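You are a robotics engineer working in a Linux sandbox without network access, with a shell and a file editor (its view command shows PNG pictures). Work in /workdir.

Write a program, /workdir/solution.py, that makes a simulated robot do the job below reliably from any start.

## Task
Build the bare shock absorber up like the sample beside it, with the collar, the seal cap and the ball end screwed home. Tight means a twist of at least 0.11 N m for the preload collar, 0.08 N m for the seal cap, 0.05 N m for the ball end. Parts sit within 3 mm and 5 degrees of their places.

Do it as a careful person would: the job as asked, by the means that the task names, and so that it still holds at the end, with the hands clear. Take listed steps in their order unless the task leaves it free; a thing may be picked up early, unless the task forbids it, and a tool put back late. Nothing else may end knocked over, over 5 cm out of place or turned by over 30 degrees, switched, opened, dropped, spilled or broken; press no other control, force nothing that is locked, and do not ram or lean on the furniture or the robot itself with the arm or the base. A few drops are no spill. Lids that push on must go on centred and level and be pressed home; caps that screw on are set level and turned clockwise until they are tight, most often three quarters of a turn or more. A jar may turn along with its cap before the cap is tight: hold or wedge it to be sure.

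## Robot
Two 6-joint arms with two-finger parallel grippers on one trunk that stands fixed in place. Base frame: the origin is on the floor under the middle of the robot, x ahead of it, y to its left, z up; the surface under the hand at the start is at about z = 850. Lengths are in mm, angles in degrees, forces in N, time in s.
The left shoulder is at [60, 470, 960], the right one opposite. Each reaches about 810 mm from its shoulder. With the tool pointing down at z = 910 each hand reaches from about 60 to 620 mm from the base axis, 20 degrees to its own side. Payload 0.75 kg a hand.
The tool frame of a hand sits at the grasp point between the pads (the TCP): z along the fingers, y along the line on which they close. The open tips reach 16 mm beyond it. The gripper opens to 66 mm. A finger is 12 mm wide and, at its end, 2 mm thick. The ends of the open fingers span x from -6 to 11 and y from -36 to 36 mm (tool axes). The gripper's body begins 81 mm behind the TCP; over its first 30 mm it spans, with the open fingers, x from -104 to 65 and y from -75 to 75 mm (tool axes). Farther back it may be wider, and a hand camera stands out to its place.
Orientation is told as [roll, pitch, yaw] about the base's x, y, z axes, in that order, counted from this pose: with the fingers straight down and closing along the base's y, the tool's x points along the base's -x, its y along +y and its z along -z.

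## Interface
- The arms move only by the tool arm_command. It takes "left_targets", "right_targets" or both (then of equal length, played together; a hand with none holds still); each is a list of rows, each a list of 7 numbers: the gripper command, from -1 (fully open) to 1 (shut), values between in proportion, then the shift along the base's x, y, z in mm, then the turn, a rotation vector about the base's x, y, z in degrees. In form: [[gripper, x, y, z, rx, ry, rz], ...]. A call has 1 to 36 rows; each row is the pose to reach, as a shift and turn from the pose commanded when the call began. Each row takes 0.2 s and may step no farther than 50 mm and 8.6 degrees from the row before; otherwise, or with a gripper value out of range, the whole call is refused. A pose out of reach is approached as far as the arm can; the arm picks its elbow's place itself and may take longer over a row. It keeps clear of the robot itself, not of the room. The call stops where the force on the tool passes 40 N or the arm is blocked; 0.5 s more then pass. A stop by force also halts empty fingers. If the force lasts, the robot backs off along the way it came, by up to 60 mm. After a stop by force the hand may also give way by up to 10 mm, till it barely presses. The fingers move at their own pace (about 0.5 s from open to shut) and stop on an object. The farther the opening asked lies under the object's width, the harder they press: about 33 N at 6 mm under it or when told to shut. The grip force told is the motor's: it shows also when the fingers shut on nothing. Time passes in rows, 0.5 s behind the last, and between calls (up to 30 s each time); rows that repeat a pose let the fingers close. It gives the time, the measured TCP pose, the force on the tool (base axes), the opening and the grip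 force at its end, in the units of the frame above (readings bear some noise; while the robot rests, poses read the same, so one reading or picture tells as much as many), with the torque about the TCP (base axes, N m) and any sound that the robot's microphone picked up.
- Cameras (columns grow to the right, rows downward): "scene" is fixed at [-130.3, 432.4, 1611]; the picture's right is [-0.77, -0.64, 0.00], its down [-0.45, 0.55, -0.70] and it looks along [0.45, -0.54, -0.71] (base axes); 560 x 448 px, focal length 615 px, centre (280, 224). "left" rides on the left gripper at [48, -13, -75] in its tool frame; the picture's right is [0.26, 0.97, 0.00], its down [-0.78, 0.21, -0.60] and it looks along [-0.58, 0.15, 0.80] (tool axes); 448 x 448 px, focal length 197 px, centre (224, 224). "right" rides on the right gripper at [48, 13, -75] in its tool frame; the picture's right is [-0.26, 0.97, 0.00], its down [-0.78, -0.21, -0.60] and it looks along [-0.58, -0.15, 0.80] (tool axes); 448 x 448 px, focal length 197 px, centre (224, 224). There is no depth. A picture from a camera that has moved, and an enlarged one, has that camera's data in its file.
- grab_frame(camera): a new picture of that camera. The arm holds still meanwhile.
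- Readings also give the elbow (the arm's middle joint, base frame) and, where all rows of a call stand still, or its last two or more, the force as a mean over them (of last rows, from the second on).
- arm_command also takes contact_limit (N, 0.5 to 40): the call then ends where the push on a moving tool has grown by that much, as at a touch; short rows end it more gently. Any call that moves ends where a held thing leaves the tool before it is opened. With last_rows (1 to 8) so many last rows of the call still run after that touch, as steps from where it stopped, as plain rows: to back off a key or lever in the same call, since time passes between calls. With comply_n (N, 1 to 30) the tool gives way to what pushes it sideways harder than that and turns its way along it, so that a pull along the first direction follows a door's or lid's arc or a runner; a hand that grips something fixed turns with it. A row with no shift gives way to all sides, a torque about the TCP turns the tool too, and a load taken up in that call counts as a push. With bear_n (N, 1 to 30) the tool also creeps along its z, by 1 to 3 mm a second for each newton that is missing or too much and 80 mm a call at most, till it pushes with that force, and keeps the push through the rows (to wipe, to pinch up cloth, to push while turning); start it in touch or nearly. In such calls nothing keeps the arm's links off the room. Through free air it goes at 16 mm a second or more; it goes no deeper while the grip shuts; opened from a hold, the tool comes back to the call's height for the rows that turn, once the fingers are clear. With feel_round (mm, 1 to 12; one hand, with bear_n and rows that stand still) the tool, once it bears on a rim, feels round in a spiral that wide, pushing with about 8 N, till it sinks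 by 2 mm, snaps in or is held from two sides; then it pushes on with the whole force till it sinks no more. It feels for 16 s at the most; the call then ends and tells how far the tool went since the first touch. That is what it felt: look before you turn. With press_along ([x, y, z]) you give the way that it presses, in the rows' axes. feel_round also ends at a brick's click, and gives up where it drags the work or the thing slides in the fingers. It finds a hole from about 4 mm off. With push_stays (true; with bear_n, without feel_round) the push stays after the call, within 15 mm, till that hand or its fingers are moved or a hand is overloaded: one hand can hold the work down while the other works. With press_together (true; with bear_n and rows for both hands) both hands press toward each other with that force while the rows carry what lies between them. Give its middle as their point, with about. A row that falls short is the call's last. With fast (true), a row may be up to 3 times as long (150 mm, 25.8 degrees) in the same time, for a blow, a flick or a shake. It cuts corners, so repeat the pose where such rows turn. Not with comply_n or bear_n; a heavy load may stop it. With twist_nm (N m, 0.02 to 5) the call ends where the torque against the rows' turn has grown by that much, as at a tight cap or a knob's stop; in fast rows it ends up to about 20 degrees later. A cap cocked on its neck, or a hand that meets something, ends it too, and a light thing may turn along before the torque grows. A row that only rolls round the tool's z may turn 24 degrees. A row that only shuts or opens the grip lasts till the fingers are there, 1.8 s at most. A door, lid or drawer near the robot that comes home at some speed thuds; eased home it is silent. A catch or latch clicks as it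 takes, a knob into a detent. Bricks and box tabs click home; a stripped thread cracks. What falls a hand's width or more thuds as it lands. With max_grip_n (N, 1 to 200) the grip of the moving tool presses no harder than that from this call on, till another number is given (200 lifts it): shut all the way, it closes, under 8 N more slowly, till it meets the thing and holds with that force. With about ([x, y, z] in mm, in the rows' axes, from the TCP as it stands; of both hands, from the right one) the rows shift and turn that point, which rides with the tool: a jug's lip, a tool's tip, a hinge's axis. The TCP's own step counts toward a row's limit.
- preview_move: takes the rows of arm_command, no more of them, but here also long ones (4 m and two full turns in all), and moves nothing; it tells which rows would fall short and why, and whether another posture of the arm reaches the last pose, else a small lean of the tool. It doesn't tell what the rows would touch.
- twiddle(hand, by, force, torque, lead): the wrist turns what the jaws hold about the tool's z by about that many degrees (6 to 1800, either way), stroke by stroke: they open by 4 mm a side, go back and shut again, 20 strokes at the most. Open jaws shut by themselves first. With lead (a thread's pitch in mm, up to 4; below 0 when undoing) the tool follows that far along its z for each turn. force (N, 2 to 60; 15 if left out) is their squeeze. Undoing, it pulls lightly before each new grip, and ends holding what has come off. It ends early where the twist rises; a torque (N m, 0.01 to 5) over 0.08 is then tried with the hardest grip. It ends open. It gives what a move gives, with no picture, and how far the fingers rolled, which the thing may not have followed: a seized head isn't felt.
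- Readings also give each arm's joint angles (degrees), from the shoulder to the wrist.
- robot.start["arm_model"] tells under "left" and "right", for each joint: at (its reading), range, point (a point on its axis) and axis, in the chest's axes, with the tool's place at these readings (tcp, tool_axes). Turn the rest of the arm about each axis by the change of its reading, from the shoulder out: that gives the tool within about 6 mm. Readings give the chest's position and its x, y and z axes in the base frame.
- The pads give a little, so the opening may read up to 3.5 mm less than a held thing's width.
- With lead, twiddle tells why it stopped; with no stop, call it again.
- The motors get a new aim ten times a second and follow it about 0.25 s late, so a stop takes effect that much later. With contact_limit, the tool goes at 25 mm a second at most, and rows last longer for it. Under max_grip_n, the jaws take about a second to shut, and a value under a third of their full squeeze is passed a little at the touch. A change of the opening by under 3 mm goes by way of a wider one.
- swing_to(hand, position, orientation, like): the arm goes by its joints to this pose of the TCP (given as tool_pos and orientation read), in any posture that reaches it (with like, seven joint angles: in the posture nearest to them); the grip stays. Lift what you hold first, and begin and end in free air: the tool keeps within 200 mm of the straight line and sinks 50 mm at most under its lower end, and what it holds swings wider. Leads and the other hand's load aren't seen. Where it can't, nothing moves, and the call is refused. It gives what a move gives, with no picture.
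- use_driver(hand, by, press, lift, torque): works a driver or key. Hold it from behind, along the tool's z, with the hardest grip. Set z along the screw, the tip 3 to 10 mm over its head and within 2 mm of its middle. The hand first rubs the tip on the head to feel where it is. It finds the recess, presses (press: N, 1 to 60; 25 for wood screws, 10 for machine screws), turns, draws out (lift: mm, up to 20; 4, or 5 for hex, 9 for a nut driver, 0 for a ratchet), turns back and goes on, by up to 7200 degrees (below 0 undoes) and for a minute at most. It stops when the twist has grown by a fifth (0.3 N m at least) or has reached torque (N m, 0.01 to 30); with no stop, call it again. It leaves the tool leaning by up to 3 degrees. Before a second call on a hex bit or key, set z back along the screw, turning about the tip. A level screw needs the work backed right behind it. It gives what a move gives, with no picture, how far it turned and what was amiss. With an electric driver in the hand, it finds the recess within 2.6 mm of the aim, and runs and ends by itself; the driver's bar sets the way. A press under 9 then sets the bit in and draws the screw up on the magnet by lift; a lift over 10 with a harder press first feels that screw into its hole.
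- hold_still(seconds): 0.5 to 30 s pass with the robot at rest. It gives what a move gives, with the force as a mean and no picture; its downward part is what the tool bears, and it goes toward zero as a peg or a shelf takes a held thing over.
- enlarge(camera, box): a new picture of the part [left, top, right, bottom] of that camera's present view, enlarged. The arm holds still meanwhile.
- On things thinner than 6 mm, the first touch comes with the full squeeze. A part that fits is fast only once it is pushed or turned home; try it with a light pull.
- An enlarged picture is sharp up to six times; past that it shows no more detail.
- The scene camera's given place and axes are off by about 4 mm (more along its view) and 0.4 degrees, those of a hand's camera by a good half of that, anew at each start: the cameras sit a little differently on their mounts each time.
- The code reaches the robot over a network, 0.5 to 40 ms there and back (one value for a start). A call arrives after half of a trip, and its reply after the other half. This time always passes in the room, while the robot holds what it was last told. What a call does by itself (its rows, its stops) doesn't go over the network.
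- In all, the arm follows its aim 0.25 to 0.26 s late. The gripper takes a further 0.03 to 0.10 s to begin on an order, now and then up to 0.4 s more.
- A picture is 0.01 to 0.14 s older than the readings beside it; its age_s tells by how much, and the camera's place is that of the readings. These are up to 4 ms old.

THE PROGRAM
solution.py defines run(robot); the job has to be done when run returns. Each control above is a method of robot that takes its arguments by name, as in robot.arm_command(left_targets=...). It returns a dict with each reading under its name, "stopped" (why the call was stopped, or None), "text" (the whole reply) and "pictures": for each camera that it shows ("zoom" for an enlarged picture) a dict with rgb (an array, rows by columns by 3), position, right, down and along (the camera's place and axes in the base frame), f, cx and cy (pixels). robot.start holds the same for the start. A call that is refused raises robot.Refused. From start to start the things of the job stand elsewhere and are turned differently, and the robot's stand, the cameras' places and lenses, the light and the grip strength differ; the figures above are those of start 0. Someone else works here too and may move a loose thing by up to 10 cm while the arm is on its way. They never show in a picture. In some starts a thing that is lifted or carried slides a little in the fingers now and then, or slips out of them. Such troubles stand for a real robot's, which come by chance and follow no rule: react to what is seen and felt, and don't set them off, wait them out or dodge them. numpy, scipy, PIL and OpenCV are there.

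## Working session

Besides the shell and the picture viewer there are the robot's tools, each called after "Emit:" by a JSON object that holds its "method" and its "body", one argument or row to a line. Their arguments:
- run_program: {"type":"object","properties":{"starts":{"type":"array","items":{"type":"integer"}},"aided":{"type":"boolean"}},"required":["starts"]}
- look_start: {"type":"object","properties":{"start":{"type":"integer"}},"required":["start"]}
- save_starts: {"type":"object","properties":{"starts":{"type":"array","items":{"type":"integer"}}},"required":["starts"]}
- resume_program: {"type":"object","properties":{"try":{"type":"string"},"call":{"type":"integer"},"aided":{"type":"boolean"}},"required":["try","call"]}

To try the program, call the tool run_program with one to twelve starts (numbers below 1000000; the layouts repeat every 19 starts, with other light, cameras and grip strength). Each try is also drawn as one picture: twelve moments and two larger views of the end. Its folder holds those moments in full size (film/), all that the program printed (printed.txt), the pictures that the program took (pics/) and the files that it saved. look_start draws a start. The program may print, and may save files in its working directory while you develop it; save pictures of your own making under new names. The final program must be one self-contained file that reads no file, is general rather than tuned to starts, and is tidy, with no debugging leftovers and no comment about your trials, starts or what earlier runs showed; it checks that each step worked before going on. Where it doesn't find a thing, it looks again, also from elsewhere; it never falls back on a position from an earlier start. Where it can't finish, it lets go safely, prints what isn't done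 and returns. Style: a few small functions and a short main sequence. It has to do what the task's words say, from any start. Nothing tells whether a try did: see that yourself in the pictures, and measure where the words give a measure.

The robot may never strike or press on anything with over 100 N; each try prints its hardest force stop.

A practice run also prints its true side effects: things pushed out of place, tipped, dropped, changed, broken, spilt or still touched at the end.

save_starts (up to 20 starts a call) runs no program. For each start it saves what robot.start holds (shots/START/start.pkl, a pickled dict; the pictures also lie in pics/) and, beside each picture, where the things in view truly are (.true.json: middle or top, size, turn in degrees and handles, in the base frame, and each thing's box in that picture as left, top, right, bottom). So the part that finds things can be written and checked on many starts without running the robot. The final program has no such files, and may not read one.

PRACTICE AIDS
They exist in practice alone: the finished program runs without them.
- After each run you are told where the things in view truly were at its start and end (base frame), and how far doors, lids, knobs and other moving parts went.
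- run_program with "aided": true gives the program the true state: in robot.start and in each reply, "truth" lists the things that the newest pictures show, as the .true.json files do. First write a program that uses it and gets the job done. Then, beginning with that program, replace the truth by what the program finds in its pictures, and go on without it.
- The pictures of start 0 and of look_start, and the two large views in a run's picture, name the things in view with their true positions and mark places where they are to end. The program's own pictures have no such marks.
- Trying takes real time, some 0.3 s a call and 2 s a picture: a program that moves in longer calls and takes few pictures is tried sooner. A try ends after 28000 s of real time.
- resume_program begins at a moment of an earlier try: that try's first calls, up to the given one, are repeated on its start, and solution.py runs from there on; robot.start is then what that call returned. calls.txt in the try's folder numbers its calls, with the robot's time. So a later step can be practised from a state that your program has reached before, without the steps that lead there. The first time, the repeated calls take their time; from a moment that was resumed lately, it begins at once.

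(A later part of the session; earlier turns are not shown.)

Emit:
{"method": "run_program", "body": {
  "starts": [96,100,129],
  "aided": true
}}

```text
start 96: the program ran to its end; ended at 314 s after 137 calls; force stops 0; side effects: none; picture: runs/017_start96/film.png
truly, at the start (base frame, mm): bump stop middle [261.0, -11.0, 855.0], turned 86.0 degrees; spacer ring middle [408.0, 206.0, 854.0], turned -52.0 degrees; shock spring middle [387.0, 80.0, 882.0], turned -138.0 degrees; spring cup middle [405.0, 414.0, 856.0], turned 103.0 degrees; preload collar middle [446.0, 13.0, 854.0], turned 142.0 degrees; seal cap middle [267.0, 276.0, 856.0], turned -91.0 degrees; ball end middle [311.0, 53.0, 864.0], turned -110.0 degrees; steering wheel middle [516.0, 306.0, 1002.0], turned to 0.0 degrees (shut 0.0, open 35.0); steering trim knob middle [557.0, 318.0, 1043.0], turned to -0.0 degrees (shut -90.0, open 90.0); transmitter power switch middle [557.0, 367.0, 1042.0], slid to 0.0 (shut 0.0, open 8.0); truing lever middle [576.0, 53.0, 1005.0], turned to -0.0 degrees (shut 0.0, open 28.0); yellow-ringed spare front wheel middle [510.0, 200.0, 867.0], turned -90.0 degrees; radio transmitter middle [560.0, 332.0, 966.0], turned -90.0 degrees; truer switch middle [544.0, 104.0, 890.0], slid to 0.0 (shut 0.0, open 12.0); truer arbor middle [583.0, 30.0, 920.0], turned to -0.0 degrees (shut 0.0, open 360.0); sanding block middle [540.0, -165.0, 865.0], turned 0.0 degrees
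truly, at the end (base frame, mm): bump stop middle [261.0, -11.0, 855.0], turned 86.0 degrees; spacer ring middle [408.0, 206.0, 854.0], turned -52.0 degrees; shock spring middle [387.0, 80.0, 882.0], turned -138.0 degrees; spring cup middle [405.0, 414.0, 856.0], turned 103.0 degrees; preload collar middle [446.0, 13.0, 854.0], turned 142.0 degrees; seal cap middle [267.0, 276.0, 856.0], turned -91.0 degrees; ball end middle [311.0, 53.0, 864.0], turned -110.0 degrees; yellow-ringed spare front wheel middle [510.0, 200.0, 867.0], turned -90.0 degrees; truer switch middle [544.0, 104.0, 890.0], slid to 0.0 (shut 0.0, open 12.0); steering wheel middle [516.0, 306.0, 1002.0], turned to 0.0 degrees (shut 0.0, open 35.0); truing lever middle [576.0, 53.0, 1005.0], turned to -0.0 degrees (shut 0.0, open 28.0); truer arbor middle [583.0, 30.0, 920.0], turned to -0.0 degrees (shut 0.0, open 360.0); radio transmitter middle [560.0, 332.0, 966.0], turned -90.0 degrees; tyre truer middle [600.0, 30.0, 910.0], turned -90.0 degrees; steering trim knob middle [557.0, 318.0, 1043.0], turned to -0.0 degrees (shut -90.0, open 90.0); transmitter power switch middle [557.0, 367.0, 1042.0], slid to 0.0 (shut 0.0, open 8.0)
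truly, parts that move: steering wheel turns from 0 (shut) to 35 (open) degrees: 0 at the start, 0 to 0 on the way, 0 at the end; steering trim knob turns from -90 (shut) to 90 (open) degrees: -0 at the start, -0 to -0 on the way, -0 at the end; transmitter power switch slides from 0 (shut) to 8 (open) mm: 0 at the start, 0 to 0 on the way, 0 at the end; truing lever turns from 0 (shut) to 28 (open) degrees: -0 at the start, -0 to -0 on the way, -0 at the end; truer switch slides from 0 (shut) to 12 (open) mm: 0 at the start, 0 to 0 on the way, 0 at the end; truer arbor turns from 0 (shut) to 360 (open) degrees: -0 at the start, -0 to -0 on the way, -0 at the end

start 100: the program ran to its end; ended at 263 s after 122 calls; force stops 0; side effects: none; picture: runs/017_start100/film.png
truly, at the start (base frame, mm): bump stop middle [370.0, 137.0, 855.0], turned 58.0 degrees; spacer ring middle [515.0, 176.0, 854.0], turned -62.0 degrees; shock spring middle [461.0, -78.0, 882.0], turned -45.0 degrees; spring cup middle [358.0, 342.0, 856.0], turned 78.0 degrees; preload collar middle [553.0, 18.0, 854.0], turned 127.0 degrees; seal cap middle [505.0, 222.0, 856.0], turned -178.0 degrees; ball end middle [349.0, 15.0, 864.0], turned -39.0 degrees; steering wheel middle [616.0, 206.0, 1002.0], turned to 0.0 degrees (shut 0.0, open 35.0); steering trim knob middle [657.0, 218.0, 1043.0], turned to -0.0 degrees (shut -90.0, open 90.0); transmitter power switch middle [657.0, 267.0, 1042.0], slid to 0.0 (shut 0.0, open 8.0); yellow-ringed spare front wheel middle [610.0, 100.0, 867.0], turned -90.0 degrees; truing lever middle [675.0, -47.0, 1005.0], turned to -0.0 degrees (shut 0.0, open 28.0); radio transmitter middle [660.0, 232.0, 966.0], turned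 -90.0 degrees
truly, at the end (base frame, mm): bump stop middle [370.0, 137.0, 855.0], turned 58.0 degrees; spacer ring middle [515.0, 176.0, 854.0], turned -62.0 degrees; shock spring middle [461.0, -78.0, 882.0], turned -45.0 degrees; spring cup middle [358.0, 342.0, 856.0], turned 78.0 degrees; preload collar middle [553.0, 18.0, 854.0], turned 127.0 degrees; seal cap middle [505.0, 222.0, 856.0], turned -178.0 degrees; ball end middle [349.0, 15.0, 864.0], turned -39.0 degrees; yellow-ringed spare front wheel middle [610.0, 100.0, 867.0], turned -90.0 degrees; truer switch middle [644.0, 4.0, 890.0], slid to 0.0 (shut 0.0, open 12.0); steering wheel middle [616.0, 206.0, 1002.0], turned to 0.0 degrees (shut 0.0, open 35.0); truing lever middle [675.0, -47.0, 1005.0], turned to -0.0 degrees (shut 0.0, open 28.0); truer arbor middle [683.0, -70.0, 920.0], turned to -0.0 degrees (shut 0.0, open 360.0); radio transmitter middle [660.0, 232.0, 966.0], turned -90.0 degrees; tyre truer middle [700.0, -70.0, 910.0], turned -90.0 degrees; steering trim knob middle [657.0, 218.0, 1043.0], turned to -0.0 degrees (shut -90.0, open 90.0); transmitter power switch middle [657.0, 267.0, 1042.0], slid to 0.0 (shut 0.0, open 8.0)
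truly, parts that move: steering wheel turns from 0 (shut) to 35 (open) degrees: 0 at the start, 0 to 0 on the way, 0 at the end; steering trim knob turns from -90 (shut) to 90 (open) degrees: -0 at the start, -0 to -0 on the way, -0 at the end; transmitter power switch slides from 0 (shut) to 8 (open) mm: 0 at the start, 0 to 0 on the way, 0 at the end; truing lever turns from 0 (shut) to 28 (open) degrees: -0 at the start, -0 to -0 on the way, -0 at the end; truer switch slides from 0 (shut) to 12 (open) mm: 0 at the start, 0 to 0 on the way, 0 at the end; truer arbor turns from 0 (shut) to 360 (open) degrees: -0 at the start, -0 to -0 on the way, -0 at the end; throttle trigger turns from 0 (shut) to 24 (open) degrees: -0 at the start, -0 to -0 on the way, -0 at the end

start 129: the program ran to its end; ended at 348 s after 146 calls; force stops 0; side effects: none; picture: runs/017_start129/film.png
truly, at the start (base frame, mm): bump stop middle [298.0, -103.0, 855.0], turned 63.0 degrees; spacer ring middle [251.0, -198.0, 854.0], turned 88.0 degrees; shock spring middle [397.0, -178.0, 882.0], turned -12.0 degrees; spring cup middle [390.0, -250.0, 856.0], turned 83.0 degrees; preload collar middle [385.0, -333.0, 854.0], turned 157.0 degrees; seal cap middle [327.0, -352.0, 856.0], turned 68.0 degrees; ball end middle [252.0, -325.0, 864.0], turned -86.0 degrees; truing lever middle [575.0, -347.0, 1005.0], turned to -0.0 degrees (shut 0.0, open 28.0); pack C connector middle [506.0, 339.0, 879.0], turned to -0.0 degrees (shut 0.0, open 40.0); steering wheel middle [515.0, -94.0, 1002.0], turned to 0.0 degrees (shut 0.0, open 35.0); battery pack middle [507.0, 353.0, 869.0], turned -90.0 degrees; steering trim knob middle [557.0, -82.0, 1043.0],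 turned to -0.0 degrees (shut -90.0, open 90.0); hex driver middle [439.0, 717.0, 859.0], turned 1.0 degrees; truer switch middle [544.0, -296.0, 890.0], slid to 0.0 (shut 0.0, open 12.0); pliers handle middle [239.0, 742.0, 858.0], turned to 0.0 degrees (shut 0.0, open 32.0); truer arbor middle [583.0, -370.0, 920.0], turned to -0.0 degrees (shut 0.0, open 360.0)
truly, at the end (base frame, mm): bump stop middle [298.0, -103.0, 855.0], turned 63.0 degrees; spacer ring middle [251.0, -198.0, 854.0], turned 88.0 degrees; shock spring middle [397.0, -178.0, 882.0], turned -12.0 degrees; spring cup middle [390.0, -250.0, 856.0], turned 83.0 degrees; preload collar middle [385.0, -333.0, 854.0], turned 157.0 degrees; seal cap middle [327.0, -352.0, 856.0], turned 68.0 degrees; ball end middle [252.0, -325.0, 864.0], turned -86.0 degrees; yellow-ringed spare front wheel middle [510.0, -200.0, 867.0], turned -90.0 degrees; truer switch middle [544.0, -296.0, 890.0], slid to 0.0 (shut 0.0, open 12.0); steering wheel middle [515.0, -94.0, 1002.0], turned to 0.0 degrees (shut 0.0, open 35.0); truer arbor middle [583.0, -370.0, 920.0], turned to -0.0 degrees (shut 0.0, open 360.0); radio transmitter middle [560.0, -68.0, 966.0], turned -90.0 degrees; tyre truer middle [600.0, -370.0, 910.0], turned -90.0 degrees; steering trim knob middle [557.0, -82.0, 1043.0], turned to -0.0 degrees (shut -90.0, open 90.0); throttle trigger middle [560.0, -41.0, 951.0], turned to -0.0 degrees (shut 0.0, open 24.0); pack C connector middle [506.0, 339.0, 879.0], turned to -0.0 degrees (shut 0.0, open 40.0)
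truly, parts that move: truing lever turns from 0 (shut) to 28 (open) degrees: -0 at the start, -0 to -0 on the way, -0 at the end; pack C connector turns from 0 (shut) to 40 (open) degrees: -0 at the start, -0 to -0 on the way, -0 at the end; steering wheel turns from 0 (shut) to 35 (open) degrees: 0 at the start, 0 to 0 on the way, 0 at the end; steering trim knob turns from -90 (shut) to 90 (open) degrees: -0 at the start, -0 to -0 on the way, -0 at the end; truer switch slides from 0 (shut) to 12 (open) mm: 0 at the start, 0 to 0 on the way, 0 at the end; pliers handle turns from 0 (shut) to 32 (open) degrees: 0 at the start, 0 to 0 on the way, 0 at the end; truer arbor turns from 0 (shut) to 360 (open) degrees: -0 at the start, -0 to -0 on the way, -0 at the end; transmitter power switch slides from 0 (shut) to 8 (open) mm: 0 at the start, 0 to 0 on the way, 0 at the end
```

```bash
cd /workdir; ls; ls src dev runs; wc -l src/*.py; cat mk.sh
```

```text
dev
mk.sh
mkvis.sh
pics
runs
shots
solution.py
src
src_v1
start0
dev:
accept.py
an1.py
an2.py
an3.py
base.py
cal.pkl
col.py
data.py
ed.py
fingmask.py
fit2.py
fit3.py
fit4.py
fitfing.py
fitgen.py
fitparts.py
fitstand.py
geo.py
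kin.py
kin_data.pkl
layouts.py
m1.py
m_left_0.png
m_left_1.png
m_right_0.png
m_right_1.png
m_scene_0.png
m_scene_1.png
mont.py
plan_test.py
rough.json
rough.py
sag.py
screws.py
sheet.py
show.py
stand.pkl
test_find.py
test_held.py
test_stand.py
trk.py
v.png
v1.png
v2.png
vis.py

runs:
002_start1
003_start17
004_start2
005_start2
006_start0
006_start17
007_start9
008_start9
009_start9
010_start9
011_start15
011_start9
013_start2
013_start5
013_start9
014_start20
014_start22
014_start24
014_start25
014_start27
014_start29
014_start31
014_start34
014_start35
014_start37
015_start100
015_start102
015_start110
015_start96
016_start100
016_start102
016_start110
016_start96
017_start100
017_start129
017_start96

src:
a_geometry.py
b_shapes.py
c_vision.py
d_arm.py
e_plan.py
exp1.py
exp2.py
exp3.py
f_bench.py
g_see.py
h_job.py
run.py
z_dev.py
   76 src/a_geometry.py
  187 src/b_shapes.py
  154 src/c_vision.py
  234 src/d_arm.py
  105 src/e_plan.py
   37 src/exp1.py
   25 src/exp2.py
   10 src/exp3.py
   37 src/f_bench.py
  131 src/g_see.py
  227 src/h_job.py
   31 src/run.py
   95 src/z_dev.py
 1349 total
#!/bin/bash
cd /workdir; cat src/a_geometry.py src/b_shapes.py src/c_vision.py src/d_arm.py src/e_plan.py src/f_bench.py src/g_see.py src/h_job.py src/z_dev.py "$@" > solution.py; python3 -c "import solution"
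```

```bash
cd /workdir; cat src/a_geometry.py src/b_shapes.py
```

```text
"""Builds the bare shock absorber up like the sample beside it.

Lengths are in mm, angles in degrees; poses are 4 x 4 matrices. Things are
found by fitting edge models to the hand cameras' pictures, and every sighting
of the stand also calibrates the arm that took the picture.
"""
from dataclasses import dataclass

import cv2
import numpy as np
from scipy.optimize import least_squares
from scipy.spatial.transform import Rotation

inv, norm = np.linalg.inv, np.linalg.norm
UP = np.array([0.0, 0.0, 1.0])
DOWNWARD = np.diag([-1.0, 1.0, -1.0])


class Trouble(Exception):
    """A step did not work."""


# ---------------------------------------------------------------- poses

def turn(vector):
    return Rotation.from_rotvec(vector, degrees=True).as_matrix()


def turn_vector(R):
    return Rotation.from_matrix(R).as_rotvec(degrees=True)


def pose(p=(0, 0, 0), R=np.eye(3)):
    T = np.eye(4)
    T[:3, :3], T[:3, 3] = R, p
    return T


def twist(x):
    return pose(x[:3], turn(x[3:]))


def untwist(T):
    return np.r_[T[:3, 3], turn_vector(T[:3, :3])]


def step_between(A, B):
    """Shift and turn from pose A to pose B, in the base's axes."""
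    return np.r_[B[:3, 3] - A[:3, 3], turn_vector(B[:3, :3] @ A[:3, :3].T)]


def apply(T, X):
    return np.asarray(X, float) @ T[:3, :3].T + T[:3, 3]


def unit(v):
    return v / (norm(v, axis=-1, keepdims=True) + 1e-12)


def about(point, R):
    return pose(point - R @ point, R)


def raised(T, height):
    return pose(height * UP) @ T


def uprighting(axis):
    """The least turn that makes this axis point up."""
    return Rotation.align_vectors([UP], [axis])[0].as_matrix()


def tilt_of(T):
    return np.degrees(np.arccos(np.clip(T[2, 2], -1, 1)))


# ---------------------------------------------------------------- shapes
# A shape is a function from the eye's place to the edges seen from there,
# as rows of [point, tangent]. A profile is an outline as (radius, height).

def line(a, b, n):
    a, b = np.array(a, float), np.array(b, float)
    return np.hstack([a + (b - a) * np.linspace(0.06, 0.94, n)[:, None], np.tile(unit(b - a), (n, 1))])


def circle(r, z, n, x=0.0, y=0.0):
    c, s = np.cos(np.arange(n) * 2 * np.pi / n), np.sin(np.arange(n) * 2 * np.pi / n)
    return np.c_[x + r * c, y + r * s, np.full(n, z), -s, c, np.zeros(n)]


def flanks(low, high, n, eye, y=0.0):
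    """The two outlines of an upright cone between two rims."""
    (r0, z0), (r1, z1), way = low, high, eye[:2] - [0, y]
    half = np.arccos(np.clip((r0 + (r1 - r0) * (eye[2] - z0) / (z1 - z0)) / norm(way), -1, 1))
    sides = [np.array([np.cos(a), np.sin(a)]) for a in np.arctan2(way[1], way[0]) + np.array([half, -half])]
    return np.vstack([line([*(r0 * u + [0, y]), z0], [*(r1 * u + [0, y]), z1], n) for u in sides])


def placed(shape, T):
    """The shape, moved to the pose T."""
    def moved(eye):
        edges = shape(apply(inv(T), eye))
        return np.c_[apply(T, edges[:, :3]), edges[:, 3:] @ T[:3, :3].T]
    return moved


def in_column(X, profile, y=0.0):
    r, z = np.transpose(profile)
    return np.hypot(X[..., 0], X[..., 1] - y) + 0.12 < np.interp(X[..., 2], z, r, 0, 0)


def unhidden(edges, eye, solid, steps=np.r_[0.6:24:0.6, 24:170:2.0]):
    """The edges whose lines of sight are free of the solid at these distances towards the eye."""
    return edges[~solid(edges[:, None, :3] + unit(eye - edges[:, :3])[:, None] * steps[:, None]).any(1)]


TIPS = 18.1   # how far the fingertips reach along the tool's z


def finger_edges(width):
    edges = []
    for s in (-1, 1):
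        y = s * width / 2
        edges += [line([8.15, y, TIPS], [-1.59, y, TIPS], 12), line([-1.59, y, TIPS], [-13.53, y + s * 3.33, -14], 20),
                  line([8.15, y + s * 2.06, TIPS], [12.65, y + s * 11.6, -4], 20)]
    return np.vstack(edges)


def in_fingers(X, width):
    x, out, back = X[..., 0], abs(X[..., 1]) - width / 2, TIPS + 0.3 - X[..., 2]
    return ((back > 0) & (out > 0.1 * back - 0.2) & (out < 2.4 + 0.5 * back)
            & (x > -2 - 0.37 * back) & (x < np.minimum(8.4 + 0.22 * back, 26)))


SAMPLE_Y, SHAFT_TOP, BODY_TOP = 95.5, 134.4, 80.1
BARE = [(12.45, 0), (12.45, 33), (10.23, 34), (10.23, 78.55), (9.06, BODY_TOP), (5.6, 80.2), (5.6, 87.14),
        (2, 87.2), (2, 133), (1.2, SHAFT_TOP)]
SAMPLE = [(12.45, 0), (12.45, 34), (14.1, 34.1), (14.1, 50.6), (12.3, 50.7), (12.3, 117), (14.05, 117.03),
          (14.05, 124.2), (6, 124.3), (6, 138), (7.4, 145), (6, 152)]


class Stand:
    """The stand, with its origin on the table under the bare shock; the sample stands along y."""
    colour, spots = "red", circle(10, 122, 10, y=SAMPLE_Y)[:, :3]

    def __init__(self):
        self.mounted = []

    def solid(self, X):
        beside = abs(abs(X[..., 1] - SAMPLE_Y / 2) - SAMPLE_Y / 2)
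        blocks = (X[..., 2] < 21.75) & (abs(X[..., 0]) < 17.4) & (beside < 21.4)
        parts = [in_column(X - part.seat * UP, part.profile) for part in self.mounted]
        return np.any([blocks, in_column(X, BARE), in_column(X, SAMPLE, SAMPLE_Y), *parts], axis=0)

    def shape(self, eye):
        edges = [line([-27, y, 4.8], [27, y, 4.8], 20) for y in (-44.77, 140.28)]
        for s in (-1, 1):
            edges.append(line([s * 29.72, -41, 4.8], [s * 29.72, 136, 4.8], 60))
            for y in (-38.23, 133.74):
                edges += [circle(3.4, 4.8, 12, s * 23.13, y), circle(1.19, 5.9, 6, s * 23.13, y)]
            for y in (0, SAMPLE_Y):
                edges += [line([s * 17.59, y - 19, 21.75], [s * 17.59, y + 19, 21.75], 12),
                          line([-15, y + s * 21.62, 21.75], [15, y + s * 21.62, 21.75], 10)]
        edges += [flanks((12.45, 22), (12.45, 33), 4, eye, y) for y in (0, SAMPLE_Y)]
        edges += [circle(12.45, 32.93, 30), flanks((10.23, 48), (10.23, 78.5), 12, eye), circle(10.23, 78.55, 30),
                  circle(9.06, BODY_TOP, 30), circle(5.6, 87.14, 20), flanks((2.02, 88), (2.02, 124), 14, eye),
                  circle(1.22, SHAFT_TOP, 10), flanks((6, 124), (6, 134), 4, eye, SAMPLE_Y)]
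        edges += [circle(14.06, z, 32, y=SAMPLE_Y) for z in (43.52, 117.03, 124.2)]
        return unhidden(np.vstack(edges), eye, self.solid)


@dataclass(frozen=True)
class Part:
    """A round part, with its origin in the middle of its underside."""
    name: str
    colour: str
    profile: tuple
    bore: float         # radius of its hole
    rims: tuple         # edges that show, as (radius, height)
    seat: float         # height of its underside on the finished shock
    hold: float         # height on it at which the pads take it
    tight: float = 0.0  # twist that it is screwed to, in N m
    sure: float = 0.53  # share of its edges that has to be found; less will do where the colour is rare
    spins, spin_doubt = (0,), 0.1   # turns about its axis in which it looks different

    @property
    def radius(self):
        return max(r for r, _ in self.profile)

    @property
    def height(self):
        return self.profile[-1][1]

    @property
    def spots(self):
        """Points within it, at which a picture shows its colour."""
        r = (self.bore + self.profile[-1][0]) / 2
        return np.vstack([circle(r, z, 8)[:, :3] for z in (0.5, self.height - 0.5)])

    def solid(self, X):
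        return in_column(X, self.profile) & (np.hypot(X[..., 0], X[..., 1]) > self.bore + 0.1)

    def shape(self, eye):
        edges = [circle(r, z, int(14 + 3 * r)) for r, z in self.rims]
        edges += [flanks(a, b, 4, eye) for a, b in zip(self.profile, self.profile[1:]) if b[1] - a[1] > 3]
        return unhidden(np.vstack(edges), eye, self.solid, np.r_[0.6:30:0.6])


class Spring(Part):
    spins, spin_doubt = range(0, 360, 45), 20

    def wire(self, turns):
        z = np.interp(turns, [0, 0.9, 8.1, 9], [0.77, 2.47, 62.7, 64.4])
        return np.c_[11.68 * np.cos(2 * np.pi * turns), 11.68 * np.sin(2 * np.pi * turns), z]

    @property
    def spots(self):
        return self.wire(np.linspace(0, 9, 32))

    def shape(self, eye):
        turns = np.linspace(0, 8.99, 220)
        X = self.wire(turns)
        along = unit(self.wire(turns + 0.002) - X)
        aside = 0.77 * unit(np.cross(along, eye - X))
        return np.vstack([np.c_[X + aside, along], np.c_[X - aside, along]])


class BallEnd(Part):
    spins, spin_doubt = range(0, 180, 20), 10

    @property
    def spots(self):
        return np.vstack([circle(2.5, z, 4)[:, :3] for z in (3, 10, 25)])

    def solid(self, X):
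        eye = (np.hypot(X[..., 0], X[..., 2] - 20.7) < 6.6) & (abs(X[..., 1]) < 2.95)
        return eye | in_column(X, self.profile[:2])

    def shape(self, eye):
        def disc(eye):
            return np.vstack([circle(6.7, -3.03, 64), circle(6.7, 3.03, 64), flanks((6.7, -3.03), (6.7, 3.03), 10, eye)])
        top = placed(disc, pose(20.7 * UP, turn([90, 0, 0])))(eye)
        edges = [circle(5.97, 0, 64), flanks(*self.profile[:2], 12, eye), top[top[:, 2] > 18]]
        return unhidden(np.vstack(edges), eye, self.solid, np.r_[-28:28:0.5])   # it is black: only its outline shows


def ring(outer, bore, height):
    return ((outer, 0), (outer, height)), bore, tuple((r, z) for r in (outer, bore) for z in (0, height))


COLLAR = Part("preload collar", "purple", *ring(14.8, 10.8, 9.0), 34.2, 5.3, 0.11, sure=0.3)
SPACER = Part("spacer ring", "grey", *ring(14.09, 10.74, 7.3), 43.3, 5.0)
CAP = Part("seal cap", "grey", ((9.7, 0), (9.7, 8.6), (9.07, 9), (9.07, 10.83), (8.6, 11.47)), 2.3,
           ((9.7, 0), (9.07, 10.83), (8.6, 11.47), (2.68, 11.47)), 80.5, 5.5, 0.08)
BUMP = Part("bump stop", "green", ((7.09, 0), (7.2, 6.2), (5.09, 10.7)), 2.3,
            ((7.09, 0), (7.2, 6.2), (5.09, 10.7), (2.68, 10.7), (2.38, 10.35)), 92.0, 5.2, sure=0.4)
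SPRING = Spring("shock spring", "blue", ((12.45, 0), (12.45, 65.2)), 10.9, (), 51.0, 48.0, sure=0.25)
CUP = Part("spring cup", "red", ((10.4, 0), (10.4, 4.9), (13.97, 5), (13.97, 12.1)), 2.3,
           ((13.97, 5), (13.97, 12), (2.45, 12.2)), 112.0, 7.0)
BALL = BallEnd("ball end", "black", ((5.97, 0), (5.97, 12), (6.7, 21), (4, 27.4)), 2.1, (), 124.4, 7.0, 0.05)
PARTS = (COLLAR, SPACER, CAP, BUMP, SPRING, CUP, BALL)
```

```bash
cd /workdir; cat src/d_arm.py
```

```text
# ---------------------------------------------------------------- an arm

JOINTS = [0, 1, 3, 4, 5, 6]
FRICTION = np.array([0.2, 0.55, 0.55, 0.13, 0.2, 0.3])   # how far each joint trails its command
CALIBRATION_DOUBT = np.array([1.5, 0.6, 0.8, 3, 1.5, 2, 15, 15, 3, 0.5, 0.5, 0.5, 0.25, 0.25, 0.25])
MODEL_NOISE = np.diag(np.square([0.6, 0.6, 0.6, 0.1, 0.1, 0.1]))
STIFFNESS = 75.0   # of shoulder and elbow, in N mm for each square degree
FULL_WIDTH = 66.0
REACH = 595.0   # from shoulder to wrist, with the elbow still bent


class Arm:
    """One arm with its hand and camera. Poses are true poses: readings corrected by the calibration."""

    def __init__(self, robot, side):
        self.robot, self.side, self.reading = robot, side, robot.start
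        model = robot.start["arm_model"][side]
        chest = pose(robot.start["chest position"], np.transpose(robot.start["chest axes"]))
        self.zero, self.limits = np.array(model["at"])[JOINTS], np.array(model["range"])[JOINTS]
        self.points = apply(chest, model["point"])[JOINTS]
        self.axes = unit(np.array(model["axis"]) @ chest[:3, :3].T)[JOINTS]
        self.first = chest @ pose(model["tcp"], turn(turn_vector(np.transpose(model["tool_axes"]))))
        self.shoulder, self.wrist = self.points[1], apply(inv(self.first), self.points[4])
        self.mount = inv(self.first) @ camera_pose(robot.start["pictures"][side])
        self.calibration = np.zeros(15)   # joint offsets, shift of the base, twist of the camera
        self.fix = np.eye(4)              # what the last sighting showed beyond the calibration
        self.sightings = []
        self.command = self.inverse(pose(self.read("tool_pos") + 6 * UP, DOWNWARD), self.angles())[0]
        self.sag = self.command - self.angles()
        self.opening, self.parked = FULL_WIDTH, False
        self.held = None
        self.grip, self.spin = np.eye(4), np.eye(4)   # the held part's pose in the tool's frame is their product

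    # kinematics

    def forward(self, q):
        """The tool's pose at joint angles q, and its change with them."""
        T, axes, points = np.eye(4), [], []
        for axis, point, R in zip(self.axes, self.points, turn(self.axes * (q - self.zero)[:, None])):
            axes.append(T[:3, :3] @ axis)
            points.append(apply(T, point))
            T = T @ about(point, R)
        T = T @ self.first
        return T, np.c_[np.radians(np.cross(axes, T[:3, 3] - points)), axes].T

    def inverse(self, T, q):
        """Joint angles near q for the uncorrected pose T, and by how much they miss it."""
        for _ in range(40):
            now, J = self.forward(q)
            miss = step_between(now, T)
            if norm(miss) < 0.01:
                break
            step = np.linalg.solve(J.T @ J + 1e-3 * np.eye(6), J.T @ miss)
            q = q + step * min(1, 25 / abs(step).max())
            q[2] = max(q[2], 14)
        return q, norm(miss)

    def uncorrected(self, T):
        return pose(-self.calibration[6:9]) @ inv(self.fix) @ T

    def slack(self, T):
        """How much farther than to the pose T the arm could stretch."""
        return REACH - norm(apply(self.uncorrected(T), self.wrist) - self.shoulder)

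    def angles_for(self, T, near=None, spare=0):
        """The joint readings at which the tool truly has the pose T, or None if it is out of reach."""
        if self.slack(T) < spare - 3:
            return None
        offsets, T = self.calibration[:6], self.uncorrected(T)
        if near is None:
            way, first = T[:2, 3] - self.shoulder[:2], self.first[:2, 3] - self.shoulder[:2]
            swing = np.degrees(np.arctan2(way[1], way[0]) - np.arctan2(first[1], first[0])) * self.axes[0, 2]
            near = np.array([self.zero[0] + swing, 15, 80, 0, 85, 0])
            roll = untwist(inv(self.forward(near)[0]) @ T)[5] * np.sign(self.axes[5] @ self.first[:3, 2])
            near[5] = np.clip(roll, -170, 170)
        q, miss = self.inverse(T, near + offsets)
        q = q - offsets
        inside = (q > self.limits[:, 0] + 3 + spare).all() and (q < self.limits[:, 1] - 3 - spare).all()
        return q if miss < 0.3 and inside else None

    def read(self, name):
        return np.array(self.reading[f"{self.side}_{name}"])

    def angles(self):
        """The joint angles, made finer by the reading of the tool's place."""
        q = self.read("joint angles")[JOINTS]
        T, J = self.forward(q)
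        return q + J[:3].T @ np.linalg.solve(J[:3] @ J[:3].T + np.eye(3), self.read("tool_pos") - T[:3, 3])

    def calibrated(self, q, calibration):
        return pose(calibration[6:9]) @ self.forward(q + calibration[:6])[0]

    def pose_at(self, q):
        return self.fix @ self.calibrated(q, self.calibration)

    def tool(self):
        return self.pose_at(self.angles())

    def lens(self):
        return twist(self.calibration[9:]) @ self.mount

    def camera(self):
        return self.tool() @ self.lens()

    # motion

    def send(self, commands, turn_limit=8.0, **options):
        """Commands these joint angles in turn, in rows that are short enough."""
        rows, last = [], self.command
        for q in commands:
            step = step_between(self.forward(last)[0], self.forward(q)[0])
            n = int(max(norm(step[:3]) / 46, norm(step[3:]) / turn_limit, abs(q - last).max() / 23)) + 1
            rows, last = rows + [last + (q - last) * (k + 1) / n for k in range(n)], q
        for piece in np.array_split(rows + rows[-1:], len(rows) // 36 + 1):
            origin, gripper = self.forward(self.command)[0], 1 - 2 * self.opening / FULL_WIDTH
            targets = [[gripper, *step_between(origin, self.forward(q)[0])] for q in piece]
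            self.reading = self.robot.arm_command(**{f"{self.side}_targets": targets}, **options)
            self.command = piece[-1]
            if self.reading["stopped"] or abs(self.command - self.angles()).max() > 9:
                self.command = self.angles()
                raise Trouble(f"the {self.side} arm was stopped: {self.reading['stopped'] or 'it fell short'}")

    def play(self, path, touching=False):
        """Goes through these joint angles, each joint's command leading by its sag and friction."""
        before, commands = self.angles(), []
        lag = np.clip(self.command - self.sag - before, -FRICTION, FRICTION)
        for a, b in zip([before, *path], path):
            lag = np.where(abs(b - a) > 0.02, np.sign(b - a) * FRICTION, lag)
            commands.append(b + self.sag + lag)
        self.send(commands)
        if not touching:
            lag = self.command - self.sag - self.angles()
            self.sag = self.sag + lag - np.clip(lag, -FRICTION, FRICTION)

    def path_to(self, goal, pace, q0):
        """Joint angles along a straight line from q0 to the pose, pace mm apart."""
        T0, q1 = self.pose_at(q0), self.angles_for(goal)
        if q1 is None:
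            raise Trouble(f"the {self.side} arm does not reach {goal[:3, 3].round()}")
        way = goal[:3, 3] - T0[:3, 3]
        turning = max(norm(step_between(T0, goal)[3:]), abs((q1 - q0)[5]) - abs((q1 - q0)[0]))
        n, path = int(max(norm(way) / pace, turning / 6)) + 1, []
        for t in np.arange(1, n + 1) / n:
            t = t - 0.25 * np.sin(2 * np.pi * t) / (2 * np.pi)
            near = q0 + t * (q1 - q0)
            q = self.angles_for(pose(T0[:3, 3] + t * way, self.pose_at(near)[:3, :3]), near, spare=-5)
            path.append(near if q is None else q)
        return path

    def move(self, *goals, pace=35, touching=False):
        """Goes straight from pose to pose."""
        path = [self.angles()]
        for goal in goals:
            path += self.path_to(goal, pace, path[-1]) + [self.angles_for(goal)] * (goal is not goals[-1])
        self.play(path[1:], touching)

    def nudge(self, shift, lever, lift):
        """Shifts the point at lever (tool frame) with the wrist, which is the finest, and to lift it, the elbow."""
        q, free = self.angles(), slice(2 if lift else 3, 6)
        T, J = self.forward(q + self.calibration[:6])
        J[:3] += np.radians(np.cross(J[3:].T, T[:3, :3] @ lever)).T
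        rows = [0, 1, 2, 5] if lift else [0, 1, 5]
        q[free] += np.linalg.solve(J[rows, free], np.r_[shift, 0, 0, 0][rows])
        self.play([q])

    def settle(self, goal, within=0.55, height_within=0.8, lever=(0, 0, TIPS)):
        """Comes to rest with the point at lever where it is in the goal."""
        for k in range(10):
            miss = apply(goal, lever) - apply(self.tool(), lever)
            if k < 4 and (norm(miss) > 3 or norm(step_between(self.tool(), goal)[3:]) > 1.3):
                self.move(goal)
            elif norm(miss[:2]) > within or abs(miss[2]) > height_within:
                self.nudge(miss, np.array(lever), abs(miss[2]) > height_within)
            else:
                break

    def roll(self, by, step=23.0):
        """Turns the hand about its own axis, anticlockwise from above."""
        self.send([self.command + [0, 0, 0, 0, 0, np.sign(self.axes[5, 2]) * by]], step)

    def press(self, force):
        """Leans down on what the hand touches, by about this force beyond the joints' friction."""
        q, down = self.angles(), -self.forward(self.angles())[1][2]
        lead = np.sign(down) * FRICTION + force * down / STIFFNESS
        self.send([np.where([0, 1, 1, 0, 0, 0], q + self.sag + lead, self.command)])

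    def twist(self):
        """The torque with which the wrist turns the hand clockwise, friction included."""
        return -self.read("wrist_torque") @ self.tool()[:3, 2]

    def set_opening(self, opening, **options):
        self.opening = float(np.clip(opening, 0, FULL_WIDTH))
        rows = [[1 - 2 * self.opening / FULL_WIDTH, 0, 0, 0, 0, 0, 0]] * 2
        self.reading = self.robot.arm_command(**{f"{self.side}_targets": rows}, **options)
        return float(self.read("width"))

    # sight

    def look(self, points, margin=6, past_load=False):
        """A picture enlarged to show these points. It knows what the hand, and its load, hide in it."""
        lens, width, load, grip = self.lens(), self.read("width"), past_load and self.held, self.grip

        def hides(X):
            rays = apply(lens, unit(X)[:, None] * np.arange(30, 170, 1.0)[:, None])
            hidden = in_fingers(rays, width)
            if load:
                hidden |= in_column(apply(inv(grip), rays), [(load.radius + 1.5, z) for z in (-1, load.height + 1)])
            return hidden.any(1)
        return dict(enlarged(self.robot, self.side, apply(inv(self.camera()), points), margin), hides=hides)

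    def find_fingers(self):
        """Finds from the fingertips how the camera really sits on the hand."""
        edges = finger_edges(self.read("width"))
        pic = enlarged(self.robot, self.side, apply(inv(self.mount), edges[:, :3]), 12)
        share, T, _ = locate(pic, lambda eye: edges, [inv(self.mount)], (2.5, 2.5, 2.5, 0.05, 0.05, 0.05))
        if share < 0.6:
            raise Trouble(f"the {self.side} camera does not show the fingertips")
        self.mount = inv(T)

    def calibrate(self, anchor, seen, information):
        """Takes in that the pose anchor was seen at seen in the camera's frame."""
        noise = inv(information + 1e-3 * np.eye(6))
        self.sightings.append((self.angles(), seen, np.linalg.cholesky(inv(noise + MODEL_NOISE)).T))

        def miss(x, q, seen):
            return untwist(inv(anchor) @ self.calibrated(q, x) @ twist(x[9:]) @ self.mount @ seen)

        def misses(x):
            return np.r_[np.ravel([weight @ miss(x, q, seen) for q, seen, weight in self.sightings]), x / CALIBRATION_DOUBT]
        self.calibration = least_squares(misses, self.calibration, loss="soft_l1", f_scale=2, max_nfev=8).x
        rest = MODEL_NOISE @ inv(MODEL_NOISE + noise) @ miss(self.calibration, self.angles(), seen)
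        self.fix = anchor @ inv(twist(rest)) @ inv(anchor)
```

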